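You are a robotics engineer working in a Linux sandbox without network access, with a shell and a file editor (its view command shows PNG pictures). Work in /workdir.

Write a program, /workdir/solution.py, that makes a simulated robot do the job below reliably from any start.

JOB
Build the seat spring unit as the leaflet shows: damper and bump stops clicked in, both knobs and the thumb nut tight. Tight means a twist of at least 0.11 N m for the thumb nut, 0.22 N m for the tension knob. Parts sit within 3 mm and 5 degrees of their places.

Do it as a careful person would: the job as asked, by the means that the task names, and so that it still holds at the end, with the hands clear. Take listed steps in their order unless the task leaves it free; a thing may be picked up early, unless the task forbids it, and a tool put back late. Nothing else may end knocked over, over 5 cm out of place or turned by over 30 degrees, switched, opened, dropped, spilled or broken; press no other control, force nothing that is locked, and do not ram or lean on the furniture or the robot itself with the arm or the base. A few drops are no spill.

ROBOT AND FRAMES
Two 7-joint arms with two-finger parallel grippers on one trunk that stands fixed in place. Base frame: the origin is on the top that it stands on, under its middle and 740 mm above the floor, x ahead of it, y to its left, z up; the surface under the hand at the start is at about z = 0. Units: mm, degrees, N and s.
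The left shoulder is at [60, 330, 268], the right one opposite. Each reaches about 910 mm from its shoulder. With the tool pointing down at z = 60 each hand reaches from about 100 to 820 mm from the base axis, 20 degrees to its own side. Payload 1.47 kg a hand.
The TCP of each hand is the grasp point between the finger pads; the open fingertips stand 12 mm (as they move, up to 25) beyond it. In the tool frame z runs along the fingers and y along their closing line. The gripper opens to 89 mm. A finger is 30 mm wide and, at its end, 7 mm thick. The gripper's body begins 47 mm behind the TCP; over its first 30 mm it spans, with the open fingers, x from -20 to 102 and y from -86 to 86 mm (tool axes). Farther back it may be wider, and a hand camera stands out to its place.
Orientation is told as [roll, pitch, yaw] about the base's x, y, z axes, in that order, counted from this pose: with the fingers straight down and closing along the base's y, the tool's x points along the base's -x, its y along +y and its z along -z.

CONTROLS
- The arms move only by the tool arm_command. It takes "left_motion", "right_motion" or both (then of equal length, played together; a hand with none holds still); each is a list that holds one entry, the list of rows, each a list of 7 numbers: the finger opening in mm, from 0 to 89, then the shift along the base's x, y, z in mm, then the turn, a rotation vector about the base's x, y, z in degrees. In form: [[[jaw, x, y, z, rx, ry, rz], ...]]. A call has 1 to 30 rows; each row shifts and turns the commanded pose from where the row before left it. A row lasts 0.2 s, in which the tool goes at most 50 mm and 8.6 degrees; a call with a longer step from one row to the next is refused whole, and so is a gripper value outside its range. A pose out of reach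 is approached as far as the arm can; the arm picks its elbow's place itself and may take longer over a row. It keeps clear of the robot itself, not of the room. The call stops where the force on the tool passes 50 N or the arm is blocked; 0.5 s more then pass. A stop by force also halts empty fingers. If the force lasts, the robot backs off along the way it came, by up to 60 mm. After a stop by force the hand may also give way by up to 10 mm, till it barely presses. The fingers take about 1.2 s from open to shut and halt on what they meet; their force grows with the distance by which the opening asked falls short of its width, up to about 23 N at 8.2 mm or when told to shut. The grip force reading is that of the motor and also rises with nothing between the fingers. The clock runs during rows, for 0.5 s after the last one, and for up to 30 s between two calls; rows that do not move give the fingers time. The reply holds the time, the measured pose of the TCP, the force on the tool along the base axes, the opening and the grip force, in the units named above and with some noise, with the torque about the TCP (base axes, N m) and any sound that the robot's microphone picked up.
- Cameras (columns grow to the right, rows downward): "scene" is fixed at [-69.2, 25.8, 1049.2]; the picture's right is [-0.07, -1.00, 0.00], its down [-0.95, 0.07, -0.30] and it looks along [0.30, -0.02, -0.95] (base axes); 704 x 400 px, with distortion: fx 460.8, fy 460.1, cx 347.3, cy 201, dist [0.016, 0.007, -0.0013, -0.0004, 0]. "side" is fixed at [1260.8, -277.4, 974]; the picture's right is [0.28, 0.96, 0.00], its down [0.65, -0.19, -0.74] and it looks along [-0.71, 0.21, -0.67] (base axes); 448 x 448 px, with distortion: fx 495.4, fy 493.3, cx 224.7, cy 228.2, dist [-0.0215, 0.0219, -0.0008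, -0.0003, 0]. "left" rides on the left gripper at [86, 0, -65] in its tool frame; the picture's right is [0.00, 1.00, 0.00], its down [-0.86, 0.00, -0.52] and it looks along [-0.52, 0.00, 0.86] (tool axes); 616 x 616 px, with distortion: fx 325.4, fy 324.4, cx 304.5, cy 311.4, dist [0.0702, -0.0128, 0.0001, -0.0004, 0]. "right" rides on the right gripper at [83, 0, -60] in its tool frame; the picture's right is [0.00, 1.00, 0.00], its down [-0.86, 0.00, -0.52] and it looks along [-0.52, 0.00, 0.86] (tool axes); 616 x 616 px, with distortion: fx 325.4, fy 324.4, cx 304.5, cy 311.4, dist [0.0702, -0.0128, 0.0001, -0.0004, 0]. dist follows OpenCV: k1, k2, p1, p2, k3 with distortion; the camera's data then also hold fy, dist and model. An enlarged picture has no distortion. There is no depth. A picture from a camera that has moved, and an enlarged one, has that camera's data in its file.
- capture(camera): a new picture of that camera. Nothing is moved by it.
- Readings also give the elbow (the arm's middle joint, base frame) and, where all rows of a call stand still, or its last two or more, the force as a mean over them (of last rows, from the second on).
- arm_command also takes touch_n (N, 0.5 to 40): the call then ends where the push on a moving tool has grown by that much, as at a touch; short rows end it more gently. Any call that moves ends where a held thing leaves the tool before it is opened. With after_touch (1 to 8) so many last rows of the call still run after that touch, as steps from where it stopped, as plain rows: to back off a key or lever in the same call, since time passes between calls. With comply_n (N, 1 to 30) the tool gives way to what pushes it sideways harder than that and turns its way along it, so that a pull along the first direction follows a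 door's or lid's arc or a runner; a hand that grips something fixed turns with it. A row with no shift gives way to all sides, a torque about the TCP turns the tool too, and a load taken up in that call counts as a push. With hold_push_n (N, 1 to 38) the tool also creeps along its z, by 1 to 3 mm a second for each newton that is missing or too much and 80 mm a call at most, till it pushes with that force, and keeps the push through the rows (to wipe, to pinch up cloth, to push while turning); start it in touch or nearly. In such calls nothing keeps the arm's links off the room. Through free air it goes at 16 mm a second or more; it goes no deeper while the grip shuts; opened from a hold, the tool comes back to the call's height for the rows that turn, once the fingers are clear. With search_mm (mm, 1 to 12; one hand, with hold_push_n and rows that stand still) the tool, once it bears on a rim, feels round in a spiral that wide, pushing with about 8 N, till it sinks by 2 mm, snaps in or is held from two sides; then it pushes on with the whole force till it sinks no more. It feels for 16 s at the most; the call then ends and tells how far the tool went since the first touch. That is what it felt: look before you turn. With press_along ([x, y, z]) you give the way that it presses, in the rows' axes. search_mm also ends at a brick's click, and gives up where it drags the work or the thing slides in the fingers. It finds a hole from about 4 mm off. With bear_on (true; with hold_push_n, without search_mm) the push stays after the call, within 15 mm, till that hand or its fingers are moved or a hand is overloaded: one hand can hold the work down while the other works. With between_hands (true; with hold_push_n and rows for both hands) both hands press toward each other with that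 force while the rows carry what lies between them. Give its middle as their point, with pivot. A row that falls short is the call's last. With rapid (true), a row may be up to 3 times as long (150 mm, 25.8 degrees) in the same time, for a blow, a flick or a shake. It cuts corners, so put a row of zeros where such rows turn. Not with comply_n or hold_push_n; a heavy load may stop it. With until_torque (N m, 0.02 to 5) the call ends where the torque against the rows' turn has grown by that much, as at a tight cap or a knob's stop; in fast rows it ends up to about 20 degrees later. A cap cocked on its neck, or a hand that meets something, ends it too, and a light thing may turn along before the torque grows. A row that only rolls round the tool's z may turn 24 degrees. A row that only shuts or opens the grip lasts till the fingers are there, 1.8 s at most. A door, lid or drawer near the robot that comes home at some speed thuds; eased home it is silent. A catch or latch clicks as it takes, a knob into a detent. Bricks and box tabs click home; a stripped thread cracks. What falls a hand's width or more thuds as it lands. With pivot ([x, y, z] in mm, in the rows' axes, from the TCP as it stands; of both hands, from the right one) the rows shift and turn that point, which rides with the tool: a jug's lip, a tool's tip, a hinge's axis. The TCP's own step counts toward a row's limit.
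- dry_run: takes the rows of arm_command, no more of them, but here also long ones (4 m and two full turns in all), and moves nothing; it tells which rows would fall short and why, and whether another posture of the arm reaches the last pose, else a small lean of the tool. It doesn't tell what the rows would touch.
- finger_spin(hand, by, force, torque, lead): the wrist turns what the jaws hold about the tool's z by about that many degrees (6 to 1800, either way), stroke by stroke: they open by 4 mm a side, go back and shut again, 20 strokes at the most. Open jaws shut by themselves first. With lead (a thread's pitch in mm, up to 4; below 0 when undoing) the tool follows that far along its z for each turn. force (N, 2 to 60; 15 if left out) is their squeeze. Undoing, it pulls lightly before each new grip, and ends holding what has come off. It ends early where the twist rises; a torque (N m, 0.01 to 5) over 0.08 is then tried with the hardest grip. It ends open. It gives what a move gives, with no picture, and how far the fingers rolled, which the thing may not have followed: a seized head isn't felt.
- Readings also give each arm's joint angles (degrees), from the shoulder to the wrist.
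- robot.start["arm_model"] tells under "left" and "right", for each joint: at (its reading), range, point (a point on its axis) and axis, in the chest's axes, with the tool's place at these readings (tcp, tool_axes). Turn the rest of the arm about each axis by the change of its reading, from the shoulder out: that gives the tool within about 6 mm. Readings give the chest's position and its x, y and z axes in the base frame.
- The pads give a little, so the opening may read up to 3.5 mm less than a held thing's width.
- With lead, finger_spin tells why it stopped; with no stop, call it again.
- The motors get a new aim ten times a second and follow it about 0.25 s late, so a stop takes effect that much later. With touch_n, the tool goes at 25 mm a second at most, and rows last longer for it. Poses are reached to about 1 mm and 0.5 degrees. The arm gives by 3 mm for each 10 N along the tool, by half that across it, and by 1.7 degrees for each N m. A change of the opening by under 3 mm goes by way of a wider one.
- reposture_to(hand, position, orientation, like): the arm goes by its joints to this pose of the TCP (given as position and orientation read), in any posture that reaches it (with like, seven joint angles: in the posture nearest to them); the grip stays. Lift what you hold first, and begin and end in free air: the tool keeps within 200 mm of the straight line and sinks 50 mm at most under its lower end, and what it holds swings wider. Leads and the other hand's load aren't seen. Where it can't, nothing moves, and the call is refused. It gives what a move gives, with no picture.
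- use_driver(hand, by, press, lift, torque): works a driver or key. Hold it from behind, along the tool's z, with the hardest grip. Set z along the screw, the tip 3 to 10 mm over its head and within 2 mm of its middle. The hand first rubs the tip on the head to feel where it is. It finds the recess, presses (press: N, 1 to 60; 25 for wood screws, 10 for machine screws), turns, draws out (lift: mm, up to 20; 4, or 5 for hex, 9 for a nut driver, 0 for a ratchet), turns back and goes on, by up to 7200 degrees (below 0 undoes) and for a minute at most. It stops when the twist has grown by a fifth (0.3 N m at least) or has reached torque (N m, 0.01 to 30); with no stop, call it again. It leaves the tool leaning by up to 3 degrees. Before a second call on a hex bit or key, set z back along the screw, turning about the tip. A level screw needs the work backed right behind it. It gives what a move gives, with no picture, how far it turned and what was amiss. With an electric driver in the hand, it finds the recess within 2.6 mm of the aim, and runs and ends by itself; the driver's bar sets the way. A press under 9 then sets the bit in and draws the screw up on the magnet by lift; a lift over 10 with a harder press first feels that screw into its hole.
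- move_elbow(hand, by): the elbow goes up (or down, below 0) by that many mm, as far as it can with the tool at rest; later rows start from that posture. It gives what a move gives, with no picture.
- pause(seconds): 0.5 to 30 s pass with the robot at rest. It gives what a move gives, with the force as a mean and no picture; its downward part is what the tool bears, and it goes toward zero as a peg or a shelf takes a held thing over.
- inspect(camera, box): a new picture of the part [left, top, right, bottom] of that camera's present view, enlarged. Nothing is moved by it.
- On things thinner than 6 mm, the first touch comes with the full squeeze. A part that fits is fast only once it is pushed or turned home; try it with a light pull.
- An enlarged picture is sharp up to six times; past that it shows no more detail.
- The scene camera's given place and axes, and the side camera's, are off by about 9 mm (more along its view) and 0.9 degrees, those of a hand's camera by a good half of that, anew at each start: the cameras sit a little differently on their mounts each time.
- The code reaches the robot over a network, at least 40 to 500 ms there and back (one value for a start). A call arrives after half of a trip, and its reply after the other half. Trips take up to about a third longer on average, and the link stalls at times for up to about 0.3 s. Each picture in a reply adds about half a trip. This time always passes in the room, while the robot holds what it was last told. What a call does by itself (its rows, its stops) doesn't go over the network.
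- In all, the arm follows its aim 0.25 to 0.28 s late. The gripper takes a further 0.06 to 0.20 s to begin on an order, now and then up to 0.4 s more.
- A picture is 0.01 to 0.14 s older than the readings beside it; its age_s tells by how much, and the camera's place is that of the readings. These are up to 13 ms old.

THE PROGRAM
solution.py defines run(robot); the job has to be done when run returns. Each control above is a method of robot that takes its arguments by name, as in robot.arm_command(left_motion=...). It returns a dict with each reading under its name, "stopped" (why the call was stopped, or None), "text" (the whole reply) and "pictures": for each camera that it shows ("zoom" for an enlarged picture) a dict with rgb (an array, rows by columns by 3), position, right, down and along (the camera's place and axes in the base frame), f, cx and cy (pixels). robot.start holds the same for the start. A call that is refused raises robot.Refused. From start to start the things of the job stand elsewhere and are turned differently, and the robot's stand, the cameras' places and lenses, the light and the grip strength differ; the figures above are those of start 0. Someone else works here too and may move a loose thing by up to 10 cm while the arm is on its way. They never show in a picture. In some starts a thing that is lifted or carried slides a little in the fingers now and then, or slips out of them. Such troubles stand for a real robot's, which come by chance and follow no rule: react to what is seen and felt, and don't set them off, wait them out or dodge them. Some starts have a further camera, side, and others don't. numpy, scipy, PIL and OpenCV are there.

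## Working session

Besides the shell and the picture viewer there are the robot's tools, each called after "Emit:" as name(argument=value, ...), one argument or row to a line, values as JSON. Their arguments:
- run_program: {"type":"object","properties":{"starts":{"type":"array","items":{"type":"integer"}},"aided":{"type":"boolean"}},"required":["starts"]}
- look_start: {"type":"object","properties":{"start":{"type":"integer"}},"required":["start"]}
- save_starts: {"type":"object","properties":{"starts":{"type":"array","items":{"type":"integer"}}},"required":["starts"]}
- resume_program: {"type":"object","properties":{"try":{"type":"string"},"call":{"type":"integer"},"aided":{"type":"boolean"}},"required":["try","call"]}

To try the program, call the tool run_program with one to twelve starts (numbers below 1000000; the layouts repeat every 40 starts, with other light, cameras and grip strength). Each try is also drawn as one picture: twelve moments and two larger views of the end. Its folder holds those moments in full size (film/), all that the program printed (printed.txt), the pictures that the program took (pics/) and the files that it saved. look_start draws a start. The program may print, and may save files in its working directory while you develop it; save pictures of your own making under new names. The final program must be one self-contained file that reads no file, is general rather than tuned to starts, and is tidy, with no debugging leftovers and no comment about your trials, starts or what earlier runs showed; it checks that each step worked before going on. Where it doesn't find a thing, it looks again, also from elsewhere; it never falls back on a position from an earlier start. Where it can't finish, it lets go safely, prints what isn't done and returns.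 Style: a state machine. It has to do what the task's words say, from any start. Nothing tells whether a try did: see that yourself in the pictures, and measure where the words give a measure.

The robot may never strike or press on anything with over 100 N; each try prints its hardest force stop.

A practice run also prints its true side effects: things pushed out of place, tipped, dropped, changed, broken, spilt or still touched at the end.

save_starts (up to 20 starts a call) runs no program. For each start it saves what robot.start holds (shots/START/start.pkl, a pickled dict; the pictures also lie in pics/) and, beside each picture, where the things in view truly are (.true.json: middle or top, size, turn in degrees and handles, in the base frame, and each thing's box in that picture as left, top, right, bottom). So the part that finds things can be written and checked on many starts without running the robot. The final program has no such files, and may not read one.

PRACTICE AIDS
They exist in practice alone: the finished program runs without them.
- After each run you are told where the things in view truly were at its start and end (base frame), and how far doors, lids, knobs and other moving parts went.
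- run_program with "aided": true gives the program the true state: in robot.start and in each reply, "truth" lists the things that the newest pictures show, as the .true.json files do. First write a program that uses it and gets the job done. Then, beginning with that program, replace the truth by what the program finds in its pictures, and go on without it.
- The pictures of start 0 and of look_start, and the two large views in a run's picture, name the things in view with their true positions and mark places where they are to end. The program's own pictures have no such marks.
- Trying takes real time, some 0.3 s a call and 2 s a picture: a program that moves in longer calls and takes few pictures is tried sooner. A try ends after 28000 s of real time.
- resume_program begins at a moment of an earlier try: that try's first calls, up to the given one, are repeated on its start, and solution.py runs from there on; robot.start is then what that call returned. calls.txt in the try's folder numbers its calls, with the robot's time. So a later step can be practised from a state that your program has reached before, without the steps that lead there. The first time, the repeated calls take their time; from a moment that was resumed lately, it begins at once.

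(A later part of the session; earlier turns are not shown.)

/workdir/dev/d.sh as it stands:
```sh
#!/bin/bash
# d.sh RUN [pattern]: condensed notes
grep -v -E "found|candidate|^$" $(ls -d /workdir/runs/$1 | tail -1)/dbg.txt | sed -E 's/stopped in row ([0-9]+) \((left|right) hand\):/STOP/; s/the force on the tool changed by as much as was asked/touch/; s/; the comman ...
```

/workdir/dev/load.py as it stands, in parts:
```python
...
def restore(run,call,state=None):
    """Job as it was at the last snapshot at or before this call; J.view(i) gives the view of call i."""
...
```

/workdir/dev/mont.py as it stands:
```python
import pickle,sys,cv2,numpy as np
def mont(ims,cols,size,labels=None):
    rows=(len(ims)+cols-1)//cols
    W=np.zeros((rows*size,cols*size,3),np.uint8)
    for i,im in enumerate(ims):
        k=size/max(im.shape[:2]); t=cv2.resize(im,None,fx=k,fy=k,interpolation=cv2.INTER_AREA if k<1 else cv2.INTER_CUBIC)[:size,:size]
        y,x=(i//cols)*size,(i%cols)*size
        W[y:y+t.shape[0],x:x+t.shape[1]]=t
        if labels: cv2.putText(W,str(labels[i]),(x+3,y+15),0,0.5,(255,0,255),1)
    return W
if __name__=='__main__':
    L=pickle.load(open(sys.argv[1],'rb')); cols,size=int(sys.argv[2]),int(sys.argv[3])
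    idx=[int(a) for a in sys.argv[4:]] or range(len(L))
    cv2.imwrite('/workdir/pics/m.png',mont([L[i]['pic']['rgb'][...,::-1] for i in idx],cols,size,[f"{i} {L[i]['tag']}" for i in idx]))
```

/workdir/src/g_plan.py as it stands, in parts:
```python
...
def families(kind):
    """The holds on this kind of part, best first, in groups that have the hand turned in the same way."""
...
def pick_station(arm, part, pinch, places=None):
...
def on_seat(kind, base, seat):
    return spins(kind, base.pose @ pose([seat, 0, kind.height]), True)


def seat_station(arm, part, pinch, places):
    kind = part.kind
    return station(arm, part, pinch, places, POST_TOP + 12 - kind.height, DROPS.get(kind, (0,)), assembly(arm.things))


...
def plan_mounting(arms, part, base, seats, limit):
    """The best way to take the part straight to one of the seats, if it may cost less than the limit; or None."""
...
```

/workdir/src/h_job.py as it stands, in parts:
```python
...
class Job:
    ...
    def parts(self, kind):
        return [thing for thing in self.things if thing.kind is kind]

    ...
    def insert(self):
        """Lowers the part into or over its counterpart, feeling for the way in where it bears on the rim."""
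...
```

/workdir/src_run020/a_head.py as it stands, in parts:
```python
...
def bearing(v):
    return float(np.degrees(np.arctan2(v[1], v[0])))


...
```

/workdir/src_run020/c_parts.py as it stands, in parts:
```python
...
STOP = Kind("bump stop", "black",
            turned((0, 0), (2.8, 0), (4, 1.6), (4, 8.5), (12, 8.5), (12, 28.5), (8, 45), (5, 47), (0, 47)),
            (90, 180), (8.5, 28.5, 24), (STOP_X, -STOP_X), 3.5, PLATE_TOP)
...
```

Emit:
run_program(
  starts=[88,93,104,110,117,119,106,82,83,84,85],
  aided=true,
)

```text
start 88: the program ran to its end; ended at 1149 s after 392 calls; force stops 0; side effects: none; picture: runs/021_start88/film.png
truly, at the start (base frame, mm): spring unit base middle [380.0, 50.0, 64.0], turned -90.0 degrees; seat bracket middle [165.0, -113.0, 12.0], turned 89.0 degrees; rubber buffer middle [672.0, -219.0, 6.0], turned 84.0 degrees; spring cup middle [382.0, 453.0, 10.0], turned 55.0 degrees; coil spring middle [332.0, 261.0, 36.0], turned 90.0 degrees; guide bush middle [416.0, -149.0, 14.0], turned 84.0 degrees; spring cup middle [432.0, 340.0, 10.0], turned 63.0 degrees; coil spring middle [151.0, 99.0, 36.0], turned 152.0 degrees; guide bush middle [240.0, -140.0, 14.0], turned -21.0 degrees; damper middle [452.0, -326.0, 55.0], turned -89.0 degrees; thumb nut middle [306.0, -160.0, 9.0], turned -18.0 degrees; bump stop middle [556.0, -176.0, 24.0], turned -50.0 degrees; tension knob middle [250.0, -237.0, 12.0], turned 59.0 degrees; bump stop middle [522.0, -422.0, 24.0], turned 88.0 degrees; tension knob middle [236.0, -370.0, 12.0], turned -155.0 degrees; leaflet middle [624.0, 105.0, 133.0], turned -87.0 degrees
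truly, at the end (base frame, mm): spring unit base middle [380.0, 50.0, 64.0], turned -90.0 degrees; seat bracket middle [380.0, 51.0, 101.0], turned -90.0 degrees; rubber buffer middle [380.0, 49.0, 100.0], turned -66.0 degrees; spring cup middle [380.0, -51.0, 21.0], turned 68.0 degrees; coil spring middle [380.0, 148.0, 53.0], turned -165.0 degrees; guide bush middle [380.0, 150.0, 94.0], turned -96.0 degrees; spring cup middle [380.0, 149.0, 21.0], turned 87.0 degrees; coil spring middle [380.0, -51.0, 53.0], turned -104.0 degrees; guide bush middle [380.0, -50.0, 94.0], turned 69.0 degrees; damper middle [380.0, 50.0, 67.0], turned -44.0 degrees; thumb nut middle [380.0, 50.0, 114.0], turned -120.0 degrees; bump stop middle [380.0, 98.0, 27.0], turned 100.0 degrees; tension knob middle [380.0, 150.0, 119.0], turned -16.0 degrees; bump stop middle [380.0, 2.0, 27.0], turned 163.0 degrees; tension knob middle [380.0, -50.0, 119.0], turned 75.0 degrees
calls 393 real 1191 cpu 78 MB 304 began 15:15:42

start 93: the program ran to its end; ended at 870 s after 419 calls; force stops 0; side effects: none; picture: runs/021_start93/film.png
truly, at the start (base frame, mm): spring unit base middle [406.0, 76.0, 64.0], turned -81.0 degrees; seat bracket middle [155.0, 29.0, 12.0], turned -102.0 degrees; rubber buffer middle [445.0, -402.0, 6.0], turned -171.0 degrees; spring cup middle [425.0, 319.0, 10.0], turned 123.0 degrees; coil spring middle [519.0, 291.0, 36.0], turned 105.0 degrees; guide bush middle [151.0, -177.0, 14.0], turned -31.0 degrees; spring cup middle [475.0, 403.0, 10.0], turned 18.0 degrees; coil spring middle [169.0, 243.0, 36.0], turned -8.0 degrees; guide bush middle [293.0, -365.0, 14.0], turned -69.0 degrees; damper middle [439.0, -234.0, 55.0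], turned -72.0 degrees; thumb nut middle [404.0, -339.0, 9.0], turned 179.0 degrees; bump stop middle [207.0, -328.0, 24.0], turned 160.0 degrees; tension knob middle [578.0, -342.0, 12.0], turned -92.0 degrees; bump stop middle [298.0, -17.0, 24.0], turned 112.0 degrees; tension knob middle [239.0, -161.0, 12.0], turned -146.0 degrees; leaflet middle [605.0, -51.0, 133.0], turned -92.0 degrees
truly, at the end (base frame, mm): spring unit base middle [406.0, 76.0, 64.0], turned -81.0 degrees; seat bracket middle [435.0, 551.0, 12.0], turned 72.0 degrees; rubber buffer middle [445.0, -402.0, 6.0], turned -171.0 degrees; spring cup middle [391.0, 174.0, 22.0], turned 96.0 degrees; coil spring middle [391.0, 175.0, 53.0], turned 159.0 degrees; guide bush middle [151.0, -177.0, 14.0], turned -31.0 degrees; spring cup middle [421.0, -23.0, 22.0], turned 61.0 degrees; coil spring middle [421.0, -22.0, 53.0], turned -44.0 degrees; guide bush middle [293.0, -365.0, 14.0], turned -69.0 degrees; damper middle [406.0, 76.0, 67.0], turned -79.0 degrees; thumb nut middle [404.0, -339.0, 9.0], turned 179.0 degrees; bump stop middle [413.0, 28.0, 27.0], turned -57.0 degrees; tension knob middle [578.0, -342.0, 12.0], turned -92.0 degrees; bump stop middle [399.0, 123.0, 27.0], turned 0.0 degrees; tension knob middle [239.0, -161.0, 12.0], turned -146.0 degrees
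the bump stop has not clicked in
the bracket is not in its place
a bracket is missing
a bracket is missing
a bracket is missing
a bracket is missing
not done: 1 x bracket
not done: 2 x guide bush
not done: 2 x tension knob
not done: 1 x rubber buffer
not done: 1 x thumb nut
calls 420 real 1011 cpu 190 MB 346 began 15:16:00

start 104: the program ran to its end; ended at 1399 s after 452 calls; force stops 0; side effects: none; picture: runs/021_start104/film.png
truly, at the start (base frame, mm): spring unit base middle [380.0, 50.0, 64.0], turned -90.0 degrees; seat bracket middle [229.0, 305.0, 12.0], turned 78.0 degrees; rubber buffer middle [416.0, -398.0, 6.0], turned -13.0 degrees; spring cup middle [171.0, 122.0, 10.0], turned 145.0 degrees; coil spring middle [443.0, 395.0, 36.0], turned -76.0 degrees; guide bush middle [133.0, -64.0, 14.0], turned -48.0 degrees; spring cup middle [378.0, 275.0, 10.0], turned 102.0 degrees; coil spring middle [449.0, 493.0, 36.0], turned -103.0 degrees; guide bush middle [273.0, -191.0, 14.0], turned -40.0 degrees; damper middle [446.0, -305.0, 55.0], turned -90.0 degrees; thumb nut middle [338.0, -125.0, 9.0], turned -154.0 degrees; bump stop middle [254.0, -62.0, 24.0], turned -51.0 degrees; tension knob middle [158.0, -162.0, 12.0], turned -59.0 degrees; bump stop middle [557.0, -266.0, 24.0], turned 28.0 degrees; tension knob middle [257.0, -297.0, 12.0], turned -31.0 degrees; parts rack middle [420.0, -250.0, 9.0], turned -90.0 degrees
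truly, at the end (base frame, mm): spring unit base middle [380.0, 50.0, 64.0], turned -90.0 degrees; seat bracket middle [380.0, 50.0, 101.0], turned 90.0 degrees; rubber buffer middle [380.0, 51.0, 100.0], turned -144.0 degrees; spring cup middle [380.0, -50.0, 21.0], turned 57.0 degrees; coil spring middle [380.0, -50.0, 53.0], turned 135.0 degrees; guide bush middle [381.0, 150.0, 94.0], turned 117.0 degrees; spring cup middle [380.0, 149.0, 21.0], turned 148.0 degrees; coil spring middle [380.0, 149.0, 53.0], turned -88.0 degrees; guide bush middle [380.0, -50.0, 94.0], turned -18.0 degrees; damper middle [380.0, 50.0, 67.0], turned -45.0 degrees; thumb nut middle [380.0, 50.0, 114.0], turned -167.0 degrees; bump stop middle [380.0, 98.0, 27.0], turned -171.0 degrees; tension knob middle [380.0, -50.0, 119.0], turned 170.0 degrees; bump stop middle [380.0, 2.0, 27.0], turned -59.0 degrees; tension knob middle [380.0, 150.0, 119.0], turned 128.0 degrees
carry: the part slipped out of the fingers
the bump stop is not in its place
carry: the part slipped out of the fingers
calls 453 real 1425 cpu 136 MB 306 began 15:16:21

start 110: the program ran to its end; ended at 1245 s after 434 calls; force stops 0; side effects: none; picture: runs/021_start110/film.png
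truly, at the start (base frame, mm): spring unit base middle [380.0, 150.0, 64.0], turned -90.0 degrees; seat bracket middle [137.0, 145.0, 19.0], turned 178.0 degrees; rubber buffer middle [452.0, -264.0, 6.0], turned 38.0 degrees; spring cup middle [317.0, 379.0, 10.0], turned -83.0 degrees; coil spring middle [206.0, 418.0, 36.0], turned 110.0 degrees; guide bush middle [190.0, 49.0, 14.0], turned 101.0 degrees; spring cup middle [490.0, 423.0, 10.0], turned -162.0 degrees; coil spring middle [326.0, 482.0, 36.0], turned 44.0 degrees; guide bush middle [270.0, -104.0, 14.0], turned -33.0 degrees; damper middle [447.0, -200.0, 55.0], turned -91.0 degrees; thumb nut middle [264.0, 50.0, 9.0], turned -62.0 degrees; bump stop middle [344.0, -25.0, 24.0], turned -120.0 degrees; tension knob middle [225.0, -233.0, 12.0], turned -4.0 degrees; bump stop middle [230.0, -33.0, 24.0], turned -45.0 degrees; tension knob middle [137.0, -65.0, 12.0], turned -64.0 degrees; parts rack middle [422.0, -144.0, 9.0], turned -91.0 degrees
truly, at the end (base frame, mm): spring unit base middle [380.0, 150.0, 64.0], turned -90.0 degrees; seat bracket middle [379.0, 150.0, 101.0], turned -90.0 degrees; rubber buffer middle [379.0, 149.0, 100.0], turned -93.0 degrees; spring cup middle [380.0, 50.0, 21.0], turned 76.0 degrees; coil spring middle [381.0, 48.0, 53.0], turned -9.0 degrees; guide bush middle [380.0, 250.0, 94.0], turned 100.0 degrees; spring cup middle [380.0, 250.0, 21.0], turned -128.0 degrees; coil spring middle [381.0, 250.0, 53.0], turned 58.0 degrees; guide bush middle [379.0, 50.0, 94.0], turned 56.0 degrees; damper middle [380.0, 150.0, 67.0], turned -1.0 degrees; thumb nut middle [380.0, 150.0, 114.0], turned 15.0 degrees; bump stop middle [380.0, 102.0, 27.0], turned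 -90.0 degrees; tension knob middle [380.0, 50.0, 119.0], turned -165.0 degrees; bump stop middle [380.0, 198.0, 27.0], turned -165.0 degrees; tension knob middle [380.0, 250.0, 119.0], turned -136.0 degrees
pick: the fingers met something on the way to the bracket
pick: the fingers met something on the way to the bracket
pick: the fingers met something on the way to the bracket
calls 435 real 1306 cpu 118 MB 324 began 15:16:20

start 117: the program ran to its end; ended at 1621 s after 587 calls; force stops 0; side effects: none; picture: runs/021_start117/film.png
truly, at the start (base frame, mm): spring unit base middle [380.0, -50.0, 64.0], turned -90.0 degrees; seat bracket middle [157.0, 63.0, 18.0], turned 118.0 degrees; rubber buffer middle [350.0, -302.0, 6.0], turned 132.0 degrees; spring cup middle [412.0, 226.0, 10.0], turned -179.0 degrees; coil spring middle [413.0, 306.0, 36.0], turned 130.0 degrees; guide bush middle [485.0, -74.0, 14.0], turned -148.0 degrees; spring cup middle [241.0, 317.0, 10.0], turned -97.0 degrees; coil spring middle [422.0, 157.0, 36.0], turned -172.0 degrees; guide bush middle [155.0, -234.0, 14.0], turned -52.0 degrees; damper middle [521.0, -415.0, 55.0], turned -78.0 degrees; thumb nut middle [303.0, -222.0, 9.0], turned 91.0 degrees; bump stop middle [452.0, -226.0, 24.0], turned -126.0 degrees; tension knob middle [227.0, -280.0, 12.0], turned -178.0 degrees; bump stop middle [369.0, -520.0, 24.0], turned -166.0 degrees; tension knob middle [155.0, -154.0, 12.0], turned 130.0 degrees; parts rack middle [484.0, -367.0, 9.0], turned -78.0 degrees
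truly, at the end (base frame, mm): spring unit base middle [380.0, -50.0, 64.0], turned -90.0 degrees; seat bracket middle [379.0, -50.0, 101.0], turned 90.0 degrees; rubber buffer middle [381.0, -50.0, 100.0], turned 26.0 degrees; spring cup middle [380.0, 49.0, 21.0], turned -9.0 degrees; coil spring middle [381.0, 49.0, 53.0], turned 170.0 degrees; guide bush middle [380.0, 50.0, 94.0], turned -89.0 degrees; spring cup middle [381.0, -151.0, 21.0], turned -169.0 degrees; coil spring middle [381.0, -151.0, 53.0], turned -75.0 degrees; guide bush middle [380.0, -150.0, 94.0], turned 170.0 degrees; damper middle [380.0, -50.0, 67.0], turned -43.0 degrees; thumb nut middle [380.0, -50.0, 114.0], turned -142.0 degrees; bump stop middle [380.0, -2.0, 27.0], turned -6.0 degrees; tension knob middle [380.0, -150.0, 119.0], turned 124.0 degrees; bump stop middle [380.0, -98.0, 27.0], turned -74.0 degrees; tension knob middle [380.0, 50.0, 119.0], turned -52.0 degrees
pick: the part slipped out of the fingers
carry: the part slipped out of the fingers
carry: the part slipped out of the fingers
pick: the part slipped out of the fingers
pick: the part slipped out of the fingers
pick: the part slipped out of the fingers
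solution.py:902: UserWarning: Gimbal lock detected. Setting third angle to zero since it is not possible to uniquely determine all angles.
  self.travel(goal, joints)
calls 588 real 1710 cpu 249 MB 310 began 15:15:40

start 119: the program ran to its end; ended at 561 s after 229 calls; force stops 0; side effects: none; picture: runs/021_start119/film.png
truly, at the start (base frame, mm): spring unit base middle [550.0, -80.0, 64.0], turned 180.0 degrees; seat bracket middle [554.0, 36.0, 24.0], turned 175.0 degrees; rubber buffer middle [359.0, 114.0, 6.0], turned 55.0 degrees; spring cup middle [861.0, -184.0, 10.0], turned -170.0 degrees; coil spring middle [716.0, -178.0, 36.0], turned -13.0 degrees; guide bush middle [281.0, 54.0, 14.0], turned -16.0 degrees; spring cup middle [721.0, 145.0, 10.0], turned 34.0 degrees; coil spring middle [769.0, -91.0, 36.0], turned -174.0 degrees; guide bush middle [91.0, -137.0, 14.0], turned 109.0 degrees; damper middle [173.0, -193.0, 55.0], turned 173.0 degrees; thumb nut middle [366.0, -84.0, 9.0], turned -24.0 degrees; bump stop middle [536.0, -187.0, 24.0], turned -102.0 degrees; tension knob middle [211.0, 159.0, 12.0], turned 119.0 degrees; bump stop middle [274.0, 125.0, 24.0], turned -67.0 degrees; tension knob middle [615.0, 136.0, 12.0], turned -94.0 degrees; leaflet middle [547.0, -345.0, 133.0], turned -180.0 degrees
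truly, at the end (base frame, mm): spring unit base middle [550.0, -80.0, 64.0], turned 180.0 degrees; seat bracket middle [554.0, 36.0, 24.0], turned 175.0 degrees; rubber buffer middle [359.0, 114.0, 6.0], turned 55.0 degrees; spring cup middle [931.0, -113.0, 10.0], turned 177.0 degrees; coil spring middle [716.0, -178.0, 36.0], turned -13.0 degrees; guide bush middle [281.0, 54.0, 14.0], turned -16.0 degrees; spring cup middle [450.0, -80.0, 22.0], turned -94.0 degrees; coil spring middle [769.0, -91.0, 36.0], turned -174.0 degrees; guide bush middle [91.0, -137.0, 14.0], turned 109.0 degrees; damper middle [550.0, -80.0, 67.0], turned 9.0 degrees; thumb nut middle [366.0, -84.0, 9.0], turned -24.0 degrees; bump stop middle [598.0, -80.0, 27.0], turned -103.0 degrees; tension knob middle [211.0, 159.0, 12.0], turned 119.0 degrees; bump stop middle [502.0, -80.0, 27.0], turned 128.0 degrees; tension knob middle [615.0, 136.0, 12.0], turned -94.0 degrees
pick: the fingers did not close on the spring cup as they should
no way to take the spring cup
no way to take the spring cup
no way to take the spring cup
not done: 1 x spring cup
not done: 2 x spring
not done: 1 x bracket
not done: 2 x guide bush
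not done: 2 x tension knob
not done: 1 x rubber buffer
not done: 1 x thumb nut
calls 230 real 1440 cpu 700 MB 329 began 15:16:19

start 106: the program ran to its end; ended at 1173 s after 363 calls; force stops 0; side effects: none; picture: runs/021_start106/film.png
truly, at the start (base frame, mm): spring unit base middle [414.0, 66.0, 64.0], turned -91.0 degrees; seat bracket middle [256.0, 48.0, 24.0], turned 81.0 degrees; rubber buffer middle [213.0, -217.0, 6.0], turned 62.0 degrees; spring cup middle [311.0, 297.0, 10.0], turned 156.0 degrees; coil spring middle [542.0, 356.0, 36.0], turned -151.0 degrees; guide bush middle [291.0, -300.0, 14.0], turned 118.0 degrees; spring cup middle [210.0, 377.0, 10.0], turned 40.0 degrees; coil spring middle [351.0, 387.0, 36.0], turned 55.0 degrees; guide bush middle [267.0, -391.0, 14.0], turned 63.0 degrees; damper middle [481.0, -228.0, 55.0], turned -91.0 degrees; thumb nut middle [501.0, -4.0, 9.0], turned -178.0 degrees; bump stop middle [238.0, -130.0, 24.0], turned 5.0 degrees; tension knob middle [470.0, -358.0, 12.0], turned -122.0 degrees; bump stop middle [150.0, -37.0, 24.0], turned 96.0 degrees; tension knob middle [350.0, -150.0, 12.0], turned 38.0 degrees; parts rack middle [456.0, -172.0, 9.0], turned -91.0 degrees
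truly, at the end (base frame, mm): spring unit base middle [414.0, 66.0, 64.0], turned -91.0 degrees; seat bracket middle [414.0, 66.0, 101.0], turned 89.0 degrees; rubber buffer middle [414.0, 66.0, 100.0], turned 1.0 degrees; spring cup middle [415.0, 165.0, 21.0], turned -26.0 degrees; coil spring middle [415.0, 166.0, 53.0], turned -122.0 degrees; guide bush middle [415.0, 165.0, 94.0], turned -33.0 degrees; spring cup middle [412.0, -34.0, 21.0], turned -155.0 degrees; coil spring middle [412.0, -34.0, 53.0], turned 84.0 degrees; guide bush middle [413.0, -34.0, 94.0], turned 163.0 degrees; damper middle [414.0, 66.0, 67.0], turned -77.0 degrees; thumb nut middle [414.0, 66.0, 114.0], turned 90.0 degrees; bump stop middle [414.0, 114.0, 27.0], turned 155.0 degrees; tension knob middle [413.0, -34.0, 119.0], turned -130.0 degrees; bump stop middle [413.0, 18.0, 27.0], turned 96.0 degrees; tension knob middle [415.0, 166.0, 119.0], turned -100.0 degrees
calls 364 real 1180 cpu 82 MB 302 began 15:15:57

start 82: the program ran to its end; ended at 1298 s after 459 calls; force stops 0; side effects: none; picture: runs/021_start82/film.png
truly, at the start (base frame, mm): spring unit base middle [389.0, 19.0, 64.0], turned 75.0 degrees; seat bracket middle [150.0, 112.0, 14.0], turned -11.0 degrees; rubber buffer middle [199.0, -242.0, 6.0], turned 140.0 degrees; spring cup middle [237.0, 441.0, 10.0], turned 92.0 degrees; coil spring middle [457.0, 450.0, 36.0], turned -132.0 degrees; guide bush middle [535.0, -377.0, 14.0], turned 21.0 degrees; spring cup middle [430.0, 297.0, 10.0], turned 176.0 degrees; coil spring middle [396.0, 225.0, 36.0], turned 78.0 degrees; guide bush middle [314.0, -197.0, 14.0], turned 130.0 degrees; damper middle [452.0, -314.0, 55.0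], turned -88.0 degrees; thumb nut middle [148.0, -160.0, 9.0], turned -159.0 degrees; bump stop middle [533.0, -318.0, 24.0], turned -145.0 degrees; tension knob middle [266.0, -354.0, 12.0], turned -122.0 degrees; bump stop middle [157.0, -54.0, 24.0], turned -25.0 degrees; tension knob middle [238.0, -173.0, 12.0], turned 179.0 degrees; leaflet middle [620.0, 34.0, 133.0], turned -97.0 degrees
truly, at the end (base frame, mm): spring unit base middle [389.0, 19.0, 64.0], turned 75.0 degrees; seat bracket middle [389.0, 18.0, 101.0], turned -105.0 degrees; rubber buffer middle [389.0, 20.0, 100.0], turned 34.0 degrees; spring cup middle [363.0, -77.0, 21.0], turned 139.0 degrees; coil spring middle [363.0, -77.0, 53.0], turned -132.0 degrees; guide bush middle [362.0, -77.0, 94.0], turned -132.0 degrees; spring cup middle [416.0, 116.0, 21.0], turned 22.0 degrees; coil spring middle [417.0, 116.0, 53.0], turned 122.0 degrees; guide bush middle [416.0, 115.0, 94.0], turned -171.0 degrees; damper middle [389.0, 19.0, 67.0], turned -43.0 degrees; thumb nut middle [389.0, 19.0, 114.0], turned 35.0 degrees; bump stop middle [402.0, 65.0, 27.0], turned -10.0 degrees; tension knob middle [362.0, -77.0, 119.0], turned 81.0 degrees; bump stop middle [376.0, -27.0, 27.0], turned -117.0 degrees; tension knob middle [415.0, 115.0, 119.0], turned 135.0 degrees
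pick: the fingers did not close on the spring cup as they should
calls 460 real 1359 cpu 98 MB 309 began 15:16:00

start 83: the program ran to its end; ended at 1158 s after 521 calls; force stops 0; side effects: none; picture: runs/021_start83/film.png
truly, at the start (base frame, mm): spring unit base middle [380.0, 150.0, 64.0], turned -90.0 degrees; seat bracket middle [126.0, 191.0, 14.0], turned 165.0 degrees; rubber buffer middle [234.0, -10.0, 6.0], turned -164.0 degrees; spring cup middle [397.0, 449.0, 10.0], turned 162.0 degrees; coil spring middle [205.0, 378.0, 36.0], turned -43.0 degrees; guide bush middle [587.0, -125.0, 14.0], turned -9.0 degrees; spring cup middle [346.0, 578.0, 10.0], turned -129.0 degrees; coil spring middle [249.0, 466.0, 36.0], turned -134.0 degrees; guide bush middle [214.0, -125.0, 14.0], turned -116.0 degrees; damper middle [438.0, -224.0, 55.0], turned -96.0 degrees; thumb nut middle [290.0, -29.0, 9.0], turned 96.0 degrees; bump stop middle [481.0, 180.0, 24.0], turned 173.0 degrees; tension knob middle [281.0, -129.0, 12.0], turned 170.0 degrees; bump stop middle [175.0, -199.0, 24.0], turned 134.0 degrees; tension knob middle [296.0, -215.0, 12.0], turned 89.0 degrees; leaflet middle [626.0, 155.0, 133.0], turned -85.0 degrees
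truly, at the end (base frame, mm): spring unit base middle [380.0, 150.0, 64.0], turned -90.0 degrees; seat bracket middle [126.0, 191.0, 14.0], turned 165.0 degrees; rubber buffer middle [234.0, -10.0, 6.0], turned -164.0 degrees; spring cup middle [397.0, 449.0, 10.0], turned 162.0 degrees; coil spring middle [205.0, 378.0, 36.0], turned -43.0 degrees; guide bush middle [587.0, -125.0, 14.0], turned -9.0 degrees; spring cup middle [346.0, 578.0, 10.0], turned -129.0 degrees; coil spring middle [249.0, 466.0, 36.0], turned -134.0 degrees; guide bush middle [214.0, -125.0, 14.0], turned -116.0 degrees; damper middle [380.0, 150.0, 67.0], turned 5.0 degrees; thumb nut middle [290.0, -29.0, 9.0], turned 96.0 degrees; bump stop middle [380.0, 198.0, 27.0], turned 129.0 degrees; tension knob middle [281.0, -129.0, 12.0], turned 170.0 degrees; bump stop middle [151.0, 11.0, 12.0], turned 120.0 degrees; tension knob middle [296.0, -215.0, 12.0], turned 89.0 degrees
carry: the part slipped out of the fingers
the bump stop is not in its place
pick: the fingers did not close on the bump stop as they should
not done: 1 x bump stop
not done: 2 x spring cup
not done: 2 x spring
not done: 1 x bracket
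not done: 2 x guide bush
not done: 2 x tension knob
not done: 1 x rubber buffer
not done: 1 x thumb nut
calls 522 real 1378 cpu 391 MB 306 began 15:15:39

start 84: the program ran to its end; ended at 1378 s after 470 calls; force stops 0; side effects: none; picture: runs/021_start84/film.png
truly, at the start (base frame, mm): spring unit base middle [380.0, 50.0, 64.0], turned -90.0 degrees; seat bracket middle [178.0, 192.0, 12.0], turned 74.0 degrees; rubber buffer middle [602.0, -263.0, 6.0], turned 21.0 degrees; spring cup middle [455.0, 449.0, 10.0], turned 35.0 degrees; coil spring middle [396.0, 235.0, 36.0], turned 179.0 degrees; guide bush middle [140.0, -89.0, 14.0], turned 8.0 degrees; spring cup middle [194.0, 407.0, 10.0], turned 140.0 degrees; coil spring middle [572.0, 355.0, 36.0], turned 29.0 degrees; guide bush middle [506.0, -348.0, 14.0], turned -125.0 degrees; damper middle [473.0, -253.0, 55.0], turned -85.0 degrees; thumb nut middle [369.0, -421.0, 9.0], turned 25.0 degrees; bump stop middle [74.0, -45.0, 24.0], turned -160.0 degrees; tension knob middle [242.0, -331.0, 12.0], turned -38.0 degrees; bump stop middle [333.0, -313.0, 24.0], turned -96.0 degrees; tension knob middle [319.0, -131.0, 12.0], turned 111.0 degrees; leaflet middle [620.0, 52.0, 133.0], turned -88.0 degrees
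truly, at the end (base frame, mm): spring unit base middle [380.0, 50.0, 64.0], turned -90.0 degrees; seat bracket middle [381.0, 50.0, 101.0], turned -90.0 degrees; rubber buffer middle [380.0, 51.0, 100.0], turned 67.0 degrees; spring cup middle [380.0, 150.0, 21.0], turned 54.0 degrees; coil spring middle [379.0, -49.0, 53.0], turned -149.0 degrees; guide bush middle [380.0, 150.0, 94.0], turned 23.0 degrees; spring cup middle [379.0, -50.0, 21.0], turned -24.0 degrees; coil spring middle [380.0, 149.0, 53.0], turned 58.0 degrees; guide bush middle [381.0, -50.0, 94.0], turned -80.0 degrees; damper middle [380.0, 50.0, 67.0], turned -87.0 degrees; thumb nut middle [380.0, 50.0, 114.0], turned 68.0 degrees; bump stop middle [380.0, 98.0, 27.0], turned 76.0 degrees; tension knob middle [380.0, -50.0, 119.0], turned -158.0 degrees; bump stop middle [380.0, 2.0, 27.0], turned -126.0 degrees; tension knob middle [380.0, 150.0, 119.0], turned 120.0 degrees
pick: the part slipped out of the fingers
the bump stop has not clicked in
carry: the part slipped out of the fingers
carry: the part slipped out of the fingers
calls 471 real 1514 cpu 179 MB 303 began 15:15:42

start 85: the program ran to its end; ended at 1361 s after 454 calls; force stops 0; side effects: none; picture: runs/021_start85/film.png
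truly, at the start (base frame, mm): spring unit base middle [449.0, 2.0, 64.0], turned 101.0 degrees; seat bracket middle [159.0, 128.0, 15.0], turned -170.0 degrees; rubber buffer middle [228.0, -223.0, 6.0], turned 82.0 degrees; spring cup middle [397.0, 209.0, 10.0], turned -121.0 degrees; coil spring middle [264.0, 328.0, 36.0], turned 96.0 degrees; guide bush middle [281.0, -27.0, 14.0], turned 37.0 degrees; spring cup middle [365.0, 443.0, 10.0], turned -114.0 degrees; coil spring middle [566.0, 319.0, 36.0], turned 77.0 degrees; guide bush middle [515.0, -265.0, 14.0], turned 87.0 degrees; damper middle [423.0, -302.0, 55.0], turned -87.0 degrees; thumb nut middle [370.0, -370.0, 9.0], turned -111.0 degrees; bump stop middle [179.0, -282.0, 24.0], turned 12.0 degrees; tension knob middle [283.0, -233.0, 12.0], turned -91.0 degrees; bump stop middle [240.0, -124.0, 24.0], turned 15.0 degrees; tension knob middle [70.0, -112.0, 12.0], turned 179.0 degrees; parts rack middle [394.0, -249.0, 9.0], turned -87.0 degrees
truly, at the end (base frame, mm): spring unit base middle [449.0, 2.0, 64.0], turned 101.0 degrees; seat bracket middle [449.0, 1.0, 101.0], turned -79.0 degrees; rubber buffer middle [228.0, -223.0, 6.0], turned 82.0 degrees; spring cup middle [430.0, 99.0, 21.0], turned -17.0 degrees; coil spring middle [467.0, -95.0, 53.0], turned 41.0 degrees; guide bush middle [430.0, 99.0, 94.0], turned -42.0 degrees; spring cup middle [468.0, -96.0, 22.0], turned -88.0 degrees; coil spring middle [430.0, 99.0, 53.0], turned 107.0 degrees; guide bush middle [469.0, -96.0, 94.0], turned 129.0 degrees; damper middle [449.0, 2.0, 67.0], turned -31.0 degrees; thumb nut middle [370.0, -370.0, 9.0], turned -111.0 degrees; bump stop middle [458.0, -45.0, 27.0], turned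 143.0 degrees; tension knob middle [302.0, -358.0, 12.0], turned 9.0 degrees; bump stop middle [440.0, 49.0, 27.0], turned -94.0 degrees; tension knob middle [429.0, 100.0, 119.0], turned -123.0 degrees
carry: the part slipped out of the fingers
carry: the part slipped out of the fingers
carry: the part slipped out of the fingers
no way to take the tension knob
no way to take the tension knob
no way to take the tension knob
not done: 1 x tension knob
not done: 1 x rubber buffer
not done: 1 x thumb nut
calls 455 real 1755 cpu 615 MB 332 began 15:15:59
```

```bash
cd /workdir
bash dev/d.sh 021_start93 160 | awk -F'[[ ]' '$2>=195' | head -48
```

```text
[197 437s] held [-1.5 -0.3 0.1] [0.1 -0.9 0.] 0.91 44.0
[198 437s] base support 0.99
[198 437s] base [-0.5 -0.5 -0.] -0.03
[199 440s] over [0.5 0.7 116.4] [0.2 -0.1 0.2]
[200 445s] down [0.3 0.6 -0.2] [-0.7 0. 3.5] False False
[203 449s] check [0.2 0.7 -0.6] 0.97
[203 449s] plan spring left -100 3.8 lean 24 drop 0
[205 452s] seen [169. 242.5 -0.] [0.7 -0.9 -0.] 0 0.82
[210 462s] gripped 43.6 [0.6 0.3 0.3]
[214 467s] held [-0.2 -0.4 0.1] [0.2 -0.2 -0.1] 0.85 43.6
[215 467s] base support 0.84
[215 467s] base [0.3 -0.2 -0.] -0.17
[216 469s] over [-0.1 0.3 115.8] [0.1 -0.1 0.]
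[217 474s] down [0.5 0.2 0.3] [0.4 -0.4 -0.2] False False
[220 478s] check [0.2 0.5 -0.3] 0.97
[220 478s] plan bracket left 0 5.2 lean 0 drop 0
[224 486s] seen [154.9 28.1 -0.] [-0.2 -0.9 0.] 0 0.72
[229 496s] gripped 48.1 [-0.1 -0.5 0.1]
[234 503s] held [-0. -0.2 -0.3] [0.1 -0.1 0.1] 0.89 48.1
[235 503s] base support 0.0
[235 503s] base [-13.1 241.7 0.] -13.37
[235 503s] adapt 0 0.4
[239 510s] held [-0. 0.1 0.1] [0. -0. -0.1] 0.89 48.1
[240 510s] base support 0.0
[240 510s] base [42.1 235.6 0.] -13.31
[240 510s] adapt 0 0.4
[244 519s] held [0. 0. 0.] [-0.2 0. 0.] 0.93 48.1
[245 519s] base support 0.0
[245 519s] base [0. 0. 0.] 0.0
[246 524s] over [0.4 0.4 39.7] [-0.1 -0.1 -0.3]
[247 528s] down [-0.7 -0.1 -2.] [-0.3 -0.7 -5.7] False False
[250 530s] check [-0.5 0.6 0.] 0.25
[255 540s] check again [0.1 -0.3 -0.8] 0.25
[269 564s] missing ['bracket'] 5
[286 595s] missing ['bracket'] 10
[290 606s] missing ['bracket'] 12
[300 632s] missing ['bracket'] 14
[308 646s] missing ['bracket'] 3
[314 655s] missing ['bracket'] 6
[323 673s] missing ['bracket'] 9
[340 707s] missing ['bracket'] 13
[348 722s] missing ['bracket'] 3
[354 732s] missing ['bracket'] 6
[363 751s] missing ['bracket'] 9
[380 785s] missing ['bracket'] 13
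[388 801s] missing ['bracket'] 3
[394 813s] missing ['bracket'] 6
[404 833s] missing ['bracket'] 10
```

```bash
cd /workdir; bash dev/d.sh 021_start83 140 | awk -F'[[ ]' '$2>=95' | head -60
```

```text
[96 198s] again [('bump stop', array([416.6, 186.3, 35.5]), 0)]
[96 198s] missing [] 2
[100 205s] look_over bump stop [415.7 186.1 35.5] 0 -28 0.75
[100 205s] plan bump stop left 48 1.4 lean 0 drop 0
[103 234s] seen [416.2 185.9 12.] [0.4 -0.2 -0.] 0 0.79
[108 243s] gripped 23.6 [-0.1 -1.1 0.6]
[112 249s] held [-0.1 0. -0.5] [-0.8 -0.2 -0.] 0.94 23.6
[113 249s] base support 0.9
[113 249s] base [0.1 0.5 0.] 0.05
[117 255s] over [1.2 -1. 15.] [-0.1 -0. -0.1]
[118 257s] down [1.1 -2.2 8.3] [0.3 1.2 0.8] True False
[119 258s] down [1.1 -2.2 8.4] [-0.5 0.9 0.9] True False
[120 262s] searched [-0.5 -0.7 0.1] [1. -1.1 -0.6] STOP it sank and bears again, or is held from two sides
[121 263s] down [-0.4 -0.7 0.1] [-1.5 -0.6 2.2] False True
[124 266s] check [-0.4 -0.2 0.] 0.82
[124 266s] plan bump stop right -48 7.2 lean 16 drop 0
[130 292s] seen [175.5 -198.7 -0.] [0.5 -0.1 -0.] 0 0.94
[134 300s] gripped 0.0 [0.1 0.1 0.3]
[134 300s] TROUBLE pick the fingers did not close on the bump stop as they should
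[140 309s] again [('bump stop', array([216.2, -227.5, 12.]), 90)]
[140 309s] missing [] 1
[144 316s] look_over bump stop [216. -227. 12.] 90 145 0.8
[144 316s] plan bump stop right None 16.8 lean 120 drop 0
[150 344s] seen [234.6 -240.6 12.] [-0.6 0. -0.] 90 0.76
[153 350s] gripped 23.1 [0.7 -0.1 0.1]
[156 354s] held [-0.5 0.4 1.5] [0.1 3.4 0.1] 0.95 23.1
[165 369s] look_over bump stop [153. 11. 11.7] 92 -150 0.61
[165 369s] plan bump stop right None 15.3 lean 120 drop 0
[170 391s] seen [172.5 22.7 12.5] [-0.9 -0.1 -0.] 92 0.75
[175 399s] gripped 23.3 [-0.1 -1. 0.1]
[178 402s] held [0.3 0.4 0.7] [0.1 -2.4 0.1] 0.93 23.3
[187 415s] look_over bump stop [150.6 9.9 12.2] 92 -150 0.6
[187 415s] plan bump stop right None 15.3 lean 120 drop 0
[190 437s] seen [170.7 22.1 13.2] [-0.2 0.3 -0.] 92 0.71
[195 445s] gripped 23.1 [0. -0.5 0.8]
[198 447s] held [0.3 0.4 1.3] [0.1 -2.5 0.2] 0.94 23.1
[207 461s] look_over bump stop [150.3 10.2 12.] 90 -150 0.7
[207 461s] plan bump stop right None 15.3 lean 120 drop 0
[212 483s] seen [170.4 22. 12.] [-0.2 0. -0.] 90 0.76
[216 490s] gripped 23.2 [-0.3 0.2 0.]
[219 492s] held [-0.1 0.6 0.1] [0.4 -0.3 0.7] 0.94 23.2
[228 506s] look_over bump stop [150.8 10.9 11.9] 92 -150 0.69
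[228 506s] plan bump stop right None 15.3 lean 120 drop 0
[233 530s] seen [171.1 22.5 12.8] [0. -0.3 -0.] 92 0.71
[237 537s] gripped 23.2 [-0.1 -0.5 0.]
[240 539s] held [-0. 0.4 1.] [0.2 -2.7 0.4] 0.91 23.2
[249 553s] look_over bump stop [149.3 10.6 12.3] 92 -150 0.64
[249 553s] plan bump stop right None 15.3 lean 120 drop 0
[252 577s] seen [169.6 22.6 13.1] [-0. 0.2 -0.] 92 0.72
[257 585s] gripped 23.3 [-0.8 0.4 0.8]
[260 587s] held [0.3 0.4 1.5] [0.1 -2.8 0.3] 0.91 23.3
[269 601s] look_over bump stop [150.6 10.6 12.3] 92 -150 0.68
[269 601s] plan bump stop right None 15.3 lean 120 drop 0
[272 619s] seen [171.3 22.3 13.1] [0.4 -0.2 -0.] 92 0.74
[276 627s] gripped 23.1 [-0.5 -0.5 0.]
[279 629s] held [0. 0.4 1.5] [0.1 -2.5 0.3] 0.94 23.1
[288 643s] look_over bump stop [150.4 10.4 12.4] 92 -150 0.63
[288 643s] plan bump stop right None 15.3 lean 120 drop 0
[291 660s] seen [171.2 22.3 13.2] [0.6 0.1 -0.] 92 0.77
[295 668s] gripped 23.1 [-0.2 0.6 0.9]
```

```bash
cd /workdir; bash dev/d.sh 021_start85 150 | awk -F'[[ ]' '$2>=340' | grep -v -E "base|over " | head -40; echo; bash dev/d.sh 021_start119 150 | awk -F'[[ ]' '$2>=150' | grep -v -E "base|over \[" | head -24; echo; bash dev/d.sh 021_start110 150 | grep -B3 -A2 "met something" | head -24
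```

```text
[341 686s] again [('tension knob', array([415.7, 28.2, 31.6]), 90)]
[341 686s] missing [] 7
[346 726s] plan tension knob right 100 4.9 lean 8 drop 0
[351 766s] seen [69.6 -111.9 0.] [0.3 -0.3 0.] 0 0.83
[354 773s] gripped 38.6 [0.8 0.2 -0.4]
[359 782s] held [0.3 0.1 -0.3] [0.2 1.1 -0.] 0.95 38.6
[362 786s] down [-0.1 -0.6 9.4] [-0.4 -1.7 0.6] False False
[365 789s] check [-0.3 -0.3 -0.5] 0.84
[365 789s] plan tension knob right 100 1.6 lean 0 drop 0
[370 857s] spin [0.3 -0.1 -2.5] ingers rolled: 930.0 | strokes: 6
[371 920s] spin [-0.3 0.1 -5.5] ingers rolled: 900.0 | strokes: 6
[372 958s] spin [0.6 -0.3 -7.4] ingers rolled: 310.0 | strokes: 4 | stopped: the twist at the wrist rose to the torque asked for
[375 960s] check [0.1 -0.4 -1.3] 0.87
[375 960s] plan tension knob right -100 13.6 lean 60 drop 0
[380 982s] seen [419.2 9.1 36.1] [-14.5 -0.8 -0.] 98 0.22
[386 990s] again [('tension knob', array([426.2, 67.7, 31.6]), 90)]
[386 990s] missing [] 2
[391 1022s] missing ['tension knob'] 4
[399 1062s] again [('tension knob', array([430.6, -12.3, 31.6]), 90)]
[399 1062s] missing [] 8
[403 1098s] nudge tension knob [435.2 -19.9 27.2] None
[407 1120s] again [('tension knob', array([435.8, -71.3, 31.6]), 90)]
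[407 1120s] missing [] 2
[411 1134s] nudge tension knob [445.3 -65.6 31.6] None
[415 1160s] again [('tension knob', array([444.8, -88.2, 31.6]), 90)]
[415 1160s] missing [] 2
[423 1197s] again [('tension knob', array([425.2, 33.5, 31.6]), 90)]
[423 1197s] missing [] 5
[428 1222s] nudge tension knob [432.9 26.9 31.6] None
[434 1241s] again [('tension knob', array([469.2, -26.7, 31.6]), 90)]
[434 1241s] missing [] 3
[438 1264s] nudge tension knob [467.9 -21.1 27.2] None
[444 1282s] missing ['tension knob'] 3
[452 1325s] again [('tension knob', array([412.6, 80.1, 31.6]), 90)]
[452 1325s] missing [] 6
[452 1325s] DEV CAP

[154 330s] seen [861. -184. 0.] [0.8 -0.4 0.] 0 0.96
[159 341s] gripped 0.0 [0.6 0.1 0.]
[159 341s] TROUBLE pick the fingers did not close on the spring cup as they should
[171 360s] again [('spring cup', array([919.4, -144. , 9.5]), 0)]
[171 360s] missing [] 4
[176 372s] look_over spring cup [919.8 -143.5 9.5] 0 -88 0.85
[176 372s] nudge spring cup [919.8 -143.5 9.5] ('right', np.float64(23.2), array([-14.2, 30.9, 0.]))
[198 440s] again [('spring cup', array([922.6, -124. , 9.5]), 0)]
[198 440s] missing [] 7
[203 450s] look_over spring cup [923.7 -122.3 8.3] 0 -105 0.87
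[203 450s] nudge spring cup [923.7 -122.3 8.3] None
[214 498s] again [('spring cup', array([922.7, -122.5, 9.5]), 0)]
[214 498s] missing [] 5
[219 508s] look_over spring cup [923.4 -123. 9.5] 0 -54 0.83
[219 508s] nudge spring cup [923.4 -123. 9.5] ('right', np.float64(28.0), array([-7.9, 33.1, 0.]))
[227 556s] DEV CAP

[199 373s] look_over bracket [137. 145.4 19.4] 3 174 0.87
[199 373s] plan bracket right 0 7.3 lean 10 drop 0
[206 391s] seen [137.2 145.3 7.9] [-0.5 -0.1 0.4] 4 0.83
[208 396s] TROUBLE pick the fingers met something on the way to the bracket
[216 410s] again [('bracket', array([98.8, 180.6, 15.5]), 1)]
[216 410s] missing [] 1
[222 423s] look_over bracket [97.4 181.5 12.] 0 12 0.76
[222 423s] plan bracket left 0 11.2 lean 16 drop 0
[229 441s] seen [97.7 181.9 0.] [0.2 0.4 0.] 0 0.83
[231 446s] TROUBLE pick the fingers met something on the way to the bracket
[236 452s] again [('bracket', array([98.4, 181. , 13.4]), 1)]
[236 452s] missing [] 1
[241 461s] look_over bracket [97.8 181.9 12.] 0 -147 0.78
[241 461s] plan bracket left 0 12.5 lean 16 drop 0
[246 472s] seen [96.9 181.4 0.] [-0.8 -0.5 -0.] 0 0.85
[248 477s] TROUBLE pick the fingers met something on the way to the bracket
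[253 483s] again [('bracket', array([98.1, 180.9, 14.]), 1)]
[253 483s] missing [] 1
```

```bash
cd /workdir; export OMP_NUM_THREADS=1; cat > /tmp/t12.py <<'E'
import sys; sys.path.insert(0,'/workdir/dev')
from load import *
J=restore('021_start83',187,'choose'); part=[p for p in J.parts(STOP) if not p.home][0]; print(part.middle,part.tilt)
rows={}
for g in families(STOP):
    for pinch in g:
        lean=round(bearing([-pinch.hold[2,2],pinch.hold[0,2]]))
        for arm in J.arms:
            pk=pick_station(arm,part,pinch); st=seat_station(arm,part,pinch,on_seat(STOP,J.base,-48))
            r=rows.setdefault((lean,arm.name[0]),[0,0,0,99,99]); r[0]+=1; r[1]+=bool(pk); r[2]+=bool(st)
            if pk: r[3]=min(r[3],round(pinch.cost+pk.cost,1))
            if st: r[4]=min(r[4],round(pinch.cost+st.cost,1))
for k in sorted(rows):
    if abs(k[0])>=24: print(k,[float(x) for x in rows[k]],end=' | ' if k[1]=='l' else '\n')
t=time.time(); p=plan_mounting(J.arms,part,J.base,[-48],np.inf); print(p and p.cost,time.time()-t)
E
timeout 560 python /tmp/t12.py
```

```text
[150.6   9.9  12.2] 92.33119505225922
(-150, 'l') [20.0, 0.0, 0.0, 99.0, 99.0] | (-150, 'r') [20.0, 0.0, 0.0, 99.0, 99.0]
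(-135, 'l') [24.0, 0.0, 0.0, 99.0, 99.0] | (-135, 'r') [24.0, 1.0, 0.0, 7.0, 99.0]
(-120, 'l') [20.0, 0.0, 0.0, 99.0, 99.0] | (-120, 'r') [20.0, 7.0, 0.0, 5.4, 99.0]
(-90, 'l') [20.0, 0.0, 0.0, 99.0, 99.0] | (-90, 'r') [20.0, 10.0, 0.0, 6.0, 99.0]
(-70, 'l') [24.0, 0.0, 0.0, 99.0, 99.0] | (-70, 'r') [24.0, 3.0, 0.0, 10.5, 99.0]
(-60, 'l') [20.0, 0.0, 0.0, 99.0, 99.0] | (-60, 'r') [20.0, 0.0, 0.0, 99.0, 99.0]
(-52, 'l') [20.0, 0.0, 0.0, 99.0, 99.0] | (-52, 'r') [20.0, 0.0, 0.0, 99.0, 99.0]
(-45, 'l') [24.0, 0.0, 1.0, 99.0, 10.3] | (-45, 'r') [24.0, 0.0, 1.0, 99.0, 9.9]
(-38, 'l') [19.0, 0.0, 1.0, 99.0, 9.1] | (-38, 'r') [19.0, 0.0, 1.0, 99.0, 9.1]
(-30, 'l') [19.0, 0.0, 1.0, 99.0, 9.6] | (-30, 'r') [19.0, 0.0, 1.0, 99.0, 9.4]
(-24, 'l') [19.0, 0.0, 0.0, 99.0, 99.0] | (-24, 'r') [19.0, 0.0, 0.0, 99.0, 99.0]
(24, 'l') [19.0, 0.0, 0.0, 99.0, 99.0] | (24, 'r') [19.0, 0.0, 0.0, 99.0, 99.0]
(30, 'l') [19.0, 0.0, 1.0, 99.0, 10.8] | (30, 'r') [19.0, 0.0, 1.0, 99.0, 9.4]
(38, 'l') [19.0, 0.0, 1.0, 99.0, 10.2] | (38, 'r') [19.0, 0.0, 1.0, 99.0, 8.8]
(45, 'l') [24.0, 0.0, 1.0, 99.0, 11.3] | (45, 'r') [24.0, 0.0, 1.0, 99.0, 9.3]
(52, 'l') [20.0, 0.0, 1.0, 99.0, 12.6] | (52, 'r') [20.0, 0.0, 2.0, 99.0, 8.9]
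(60, 'l') [20.0, 0.0, 0.0, 99.0, 99.0] | (60, 'r') [20.0, 0.0, 3.0, 99.0, 7.9]
(70, 'l') [24.0, 0.0, 0.0, 99.0, 99.0] | (70, 'r') [24.0, 0.0, 4.0, 99.0, 8.0]
(90, 'l') [20.0, 0.0, 0.0, 99.0, 99.0] | (90, 'r') [20.0, 0.0, 0.0, 99.0, 99.0]
(120, 'l') [20.0, 0.0, 0.0, 99.0, 99.0] | (120, 'r') [20.0, 7.0, 0.0, 6.7, 99.0]
(135, 'l') [24.0, 0.0, 0.0, 99.0, 99.0] | (135, 'r') [24.0, 7.0, 0.0, 7.1, 99.0]
(150, 'l') [20.0, 0.0, 0.0, 99.0, 99.0] | (150, 'r') [20.0, 6.0, 0.0, 8.0, 99.0]
None 2.36094069480896
```

```bash
cd /workdir; awk -F'[[ ]' '$2>=318 && $2<=425' runs/021_start85/dbg.txt | grep -v -E "base|over \[|spin|down" | sed -E 's/ +/ /g; s/\[ /[/g; s/tension knob/K/' | cut -c1-110 | head -70
```

```text
[319 636s] TROUBLE carry the part slipped out of the fingers
[325 646s] missing ['K'] 1
[341 686s] candidate K [417.6 43.5 31.6] 0.55
[341 686s] candidate K [415.7 28.2 31.6] 0.61
[341 686s] again [('K', array([415.7, 28.2, 31.6]), 90)]
[341 686s] missing [] 7
[346 726s] look_over K [422.4 7.7 34.4] 98 -169 0.61
[346 726s] plan K right 100 4.9 lean 8 drop 0
[351 766s] seen [69.6 -111.9 0. ] [0.3 -0.3 0. ] 0 0.83
[354 773s] gripped 38.6 [0.8 0.2 -0.4]
[359 782s] held [0.3 0.1 -0.3] [0.2 1.1 -0. ] 0.95 38.6
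[365 789s] check [-0.3 -0.3 -0.5] 0.84
[365 789s] plan K right 100 1.6 lean 0 drop 0
[375 960s] check [0.1 -0.4 -1.3] 0.87
[375 960s] plan K right -100 13.6 lean 60 drop 0
[380 982s] seen [419.2 9.1 36.1] [-14.5 -0.8 -0. ] 98 0.22
[386 990s] candidate K [426.2 67.7 31.6] 0.73
[386 990s] again [('K', array([426.2, 67.7, 31.6]), 90)]
[386 990s] missing [] 2
[391 1022s] look_over failed 0.0
[391 1022s] missing ['K'] 4
[399 1062s] candidate K [302.2 -357.6 11.6] 0.66
[399 1062s] candidate K [428.4 -16. 27.2] 0.59
[399 1062s] candidate K [430.6 -12.3 31.6] 0.66
[399 1062s] again [('K', array([430.6, -12.3, 31.6]), 90)]
[399 1062s] missing [] 8
[403 1098s] look_over K [435.2 -19.9 27.2] 52 -145 0.51
[403 1098s] nudge K [435.2 -19.9 27.2] None
[407 1120s] candidate K [435.8 -71.3 31.6] 0.71
[407 1120s] candidate K [410.8 39.2 23.6] 0.68
[407 1120s] again [('K', array([435.8, -71.3, 31.6]), 90)]
[407 1120s] missing [] 2
[411 1134s] look_over K [445.3 -65.6 31.6] 90 -164 0.61
[411 1134s] nudge K [445.3 -65.6 31.6] None
[415 1160s] candidate K [416.2 38. 31.6] 0.67
[415 1160s] candidate K [444.8 -88.2 31.6] 0.79
[415 1160s] candidate K [430.1 -58.6 23.6] 0.67
[415 1160s] again [('K', array([444.8, -88.2, 31.6]), 90)]
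[415 1160s] missing [] 2
[421 1188s] look_over failed 0.0
[423 1197s] candidate K [425.2 33.5 31.6] 0.81
[423 1197s] again [('K', array([425.2, 33.5, 31.6]), 90)]
[423 1197s] missing [] 5
```

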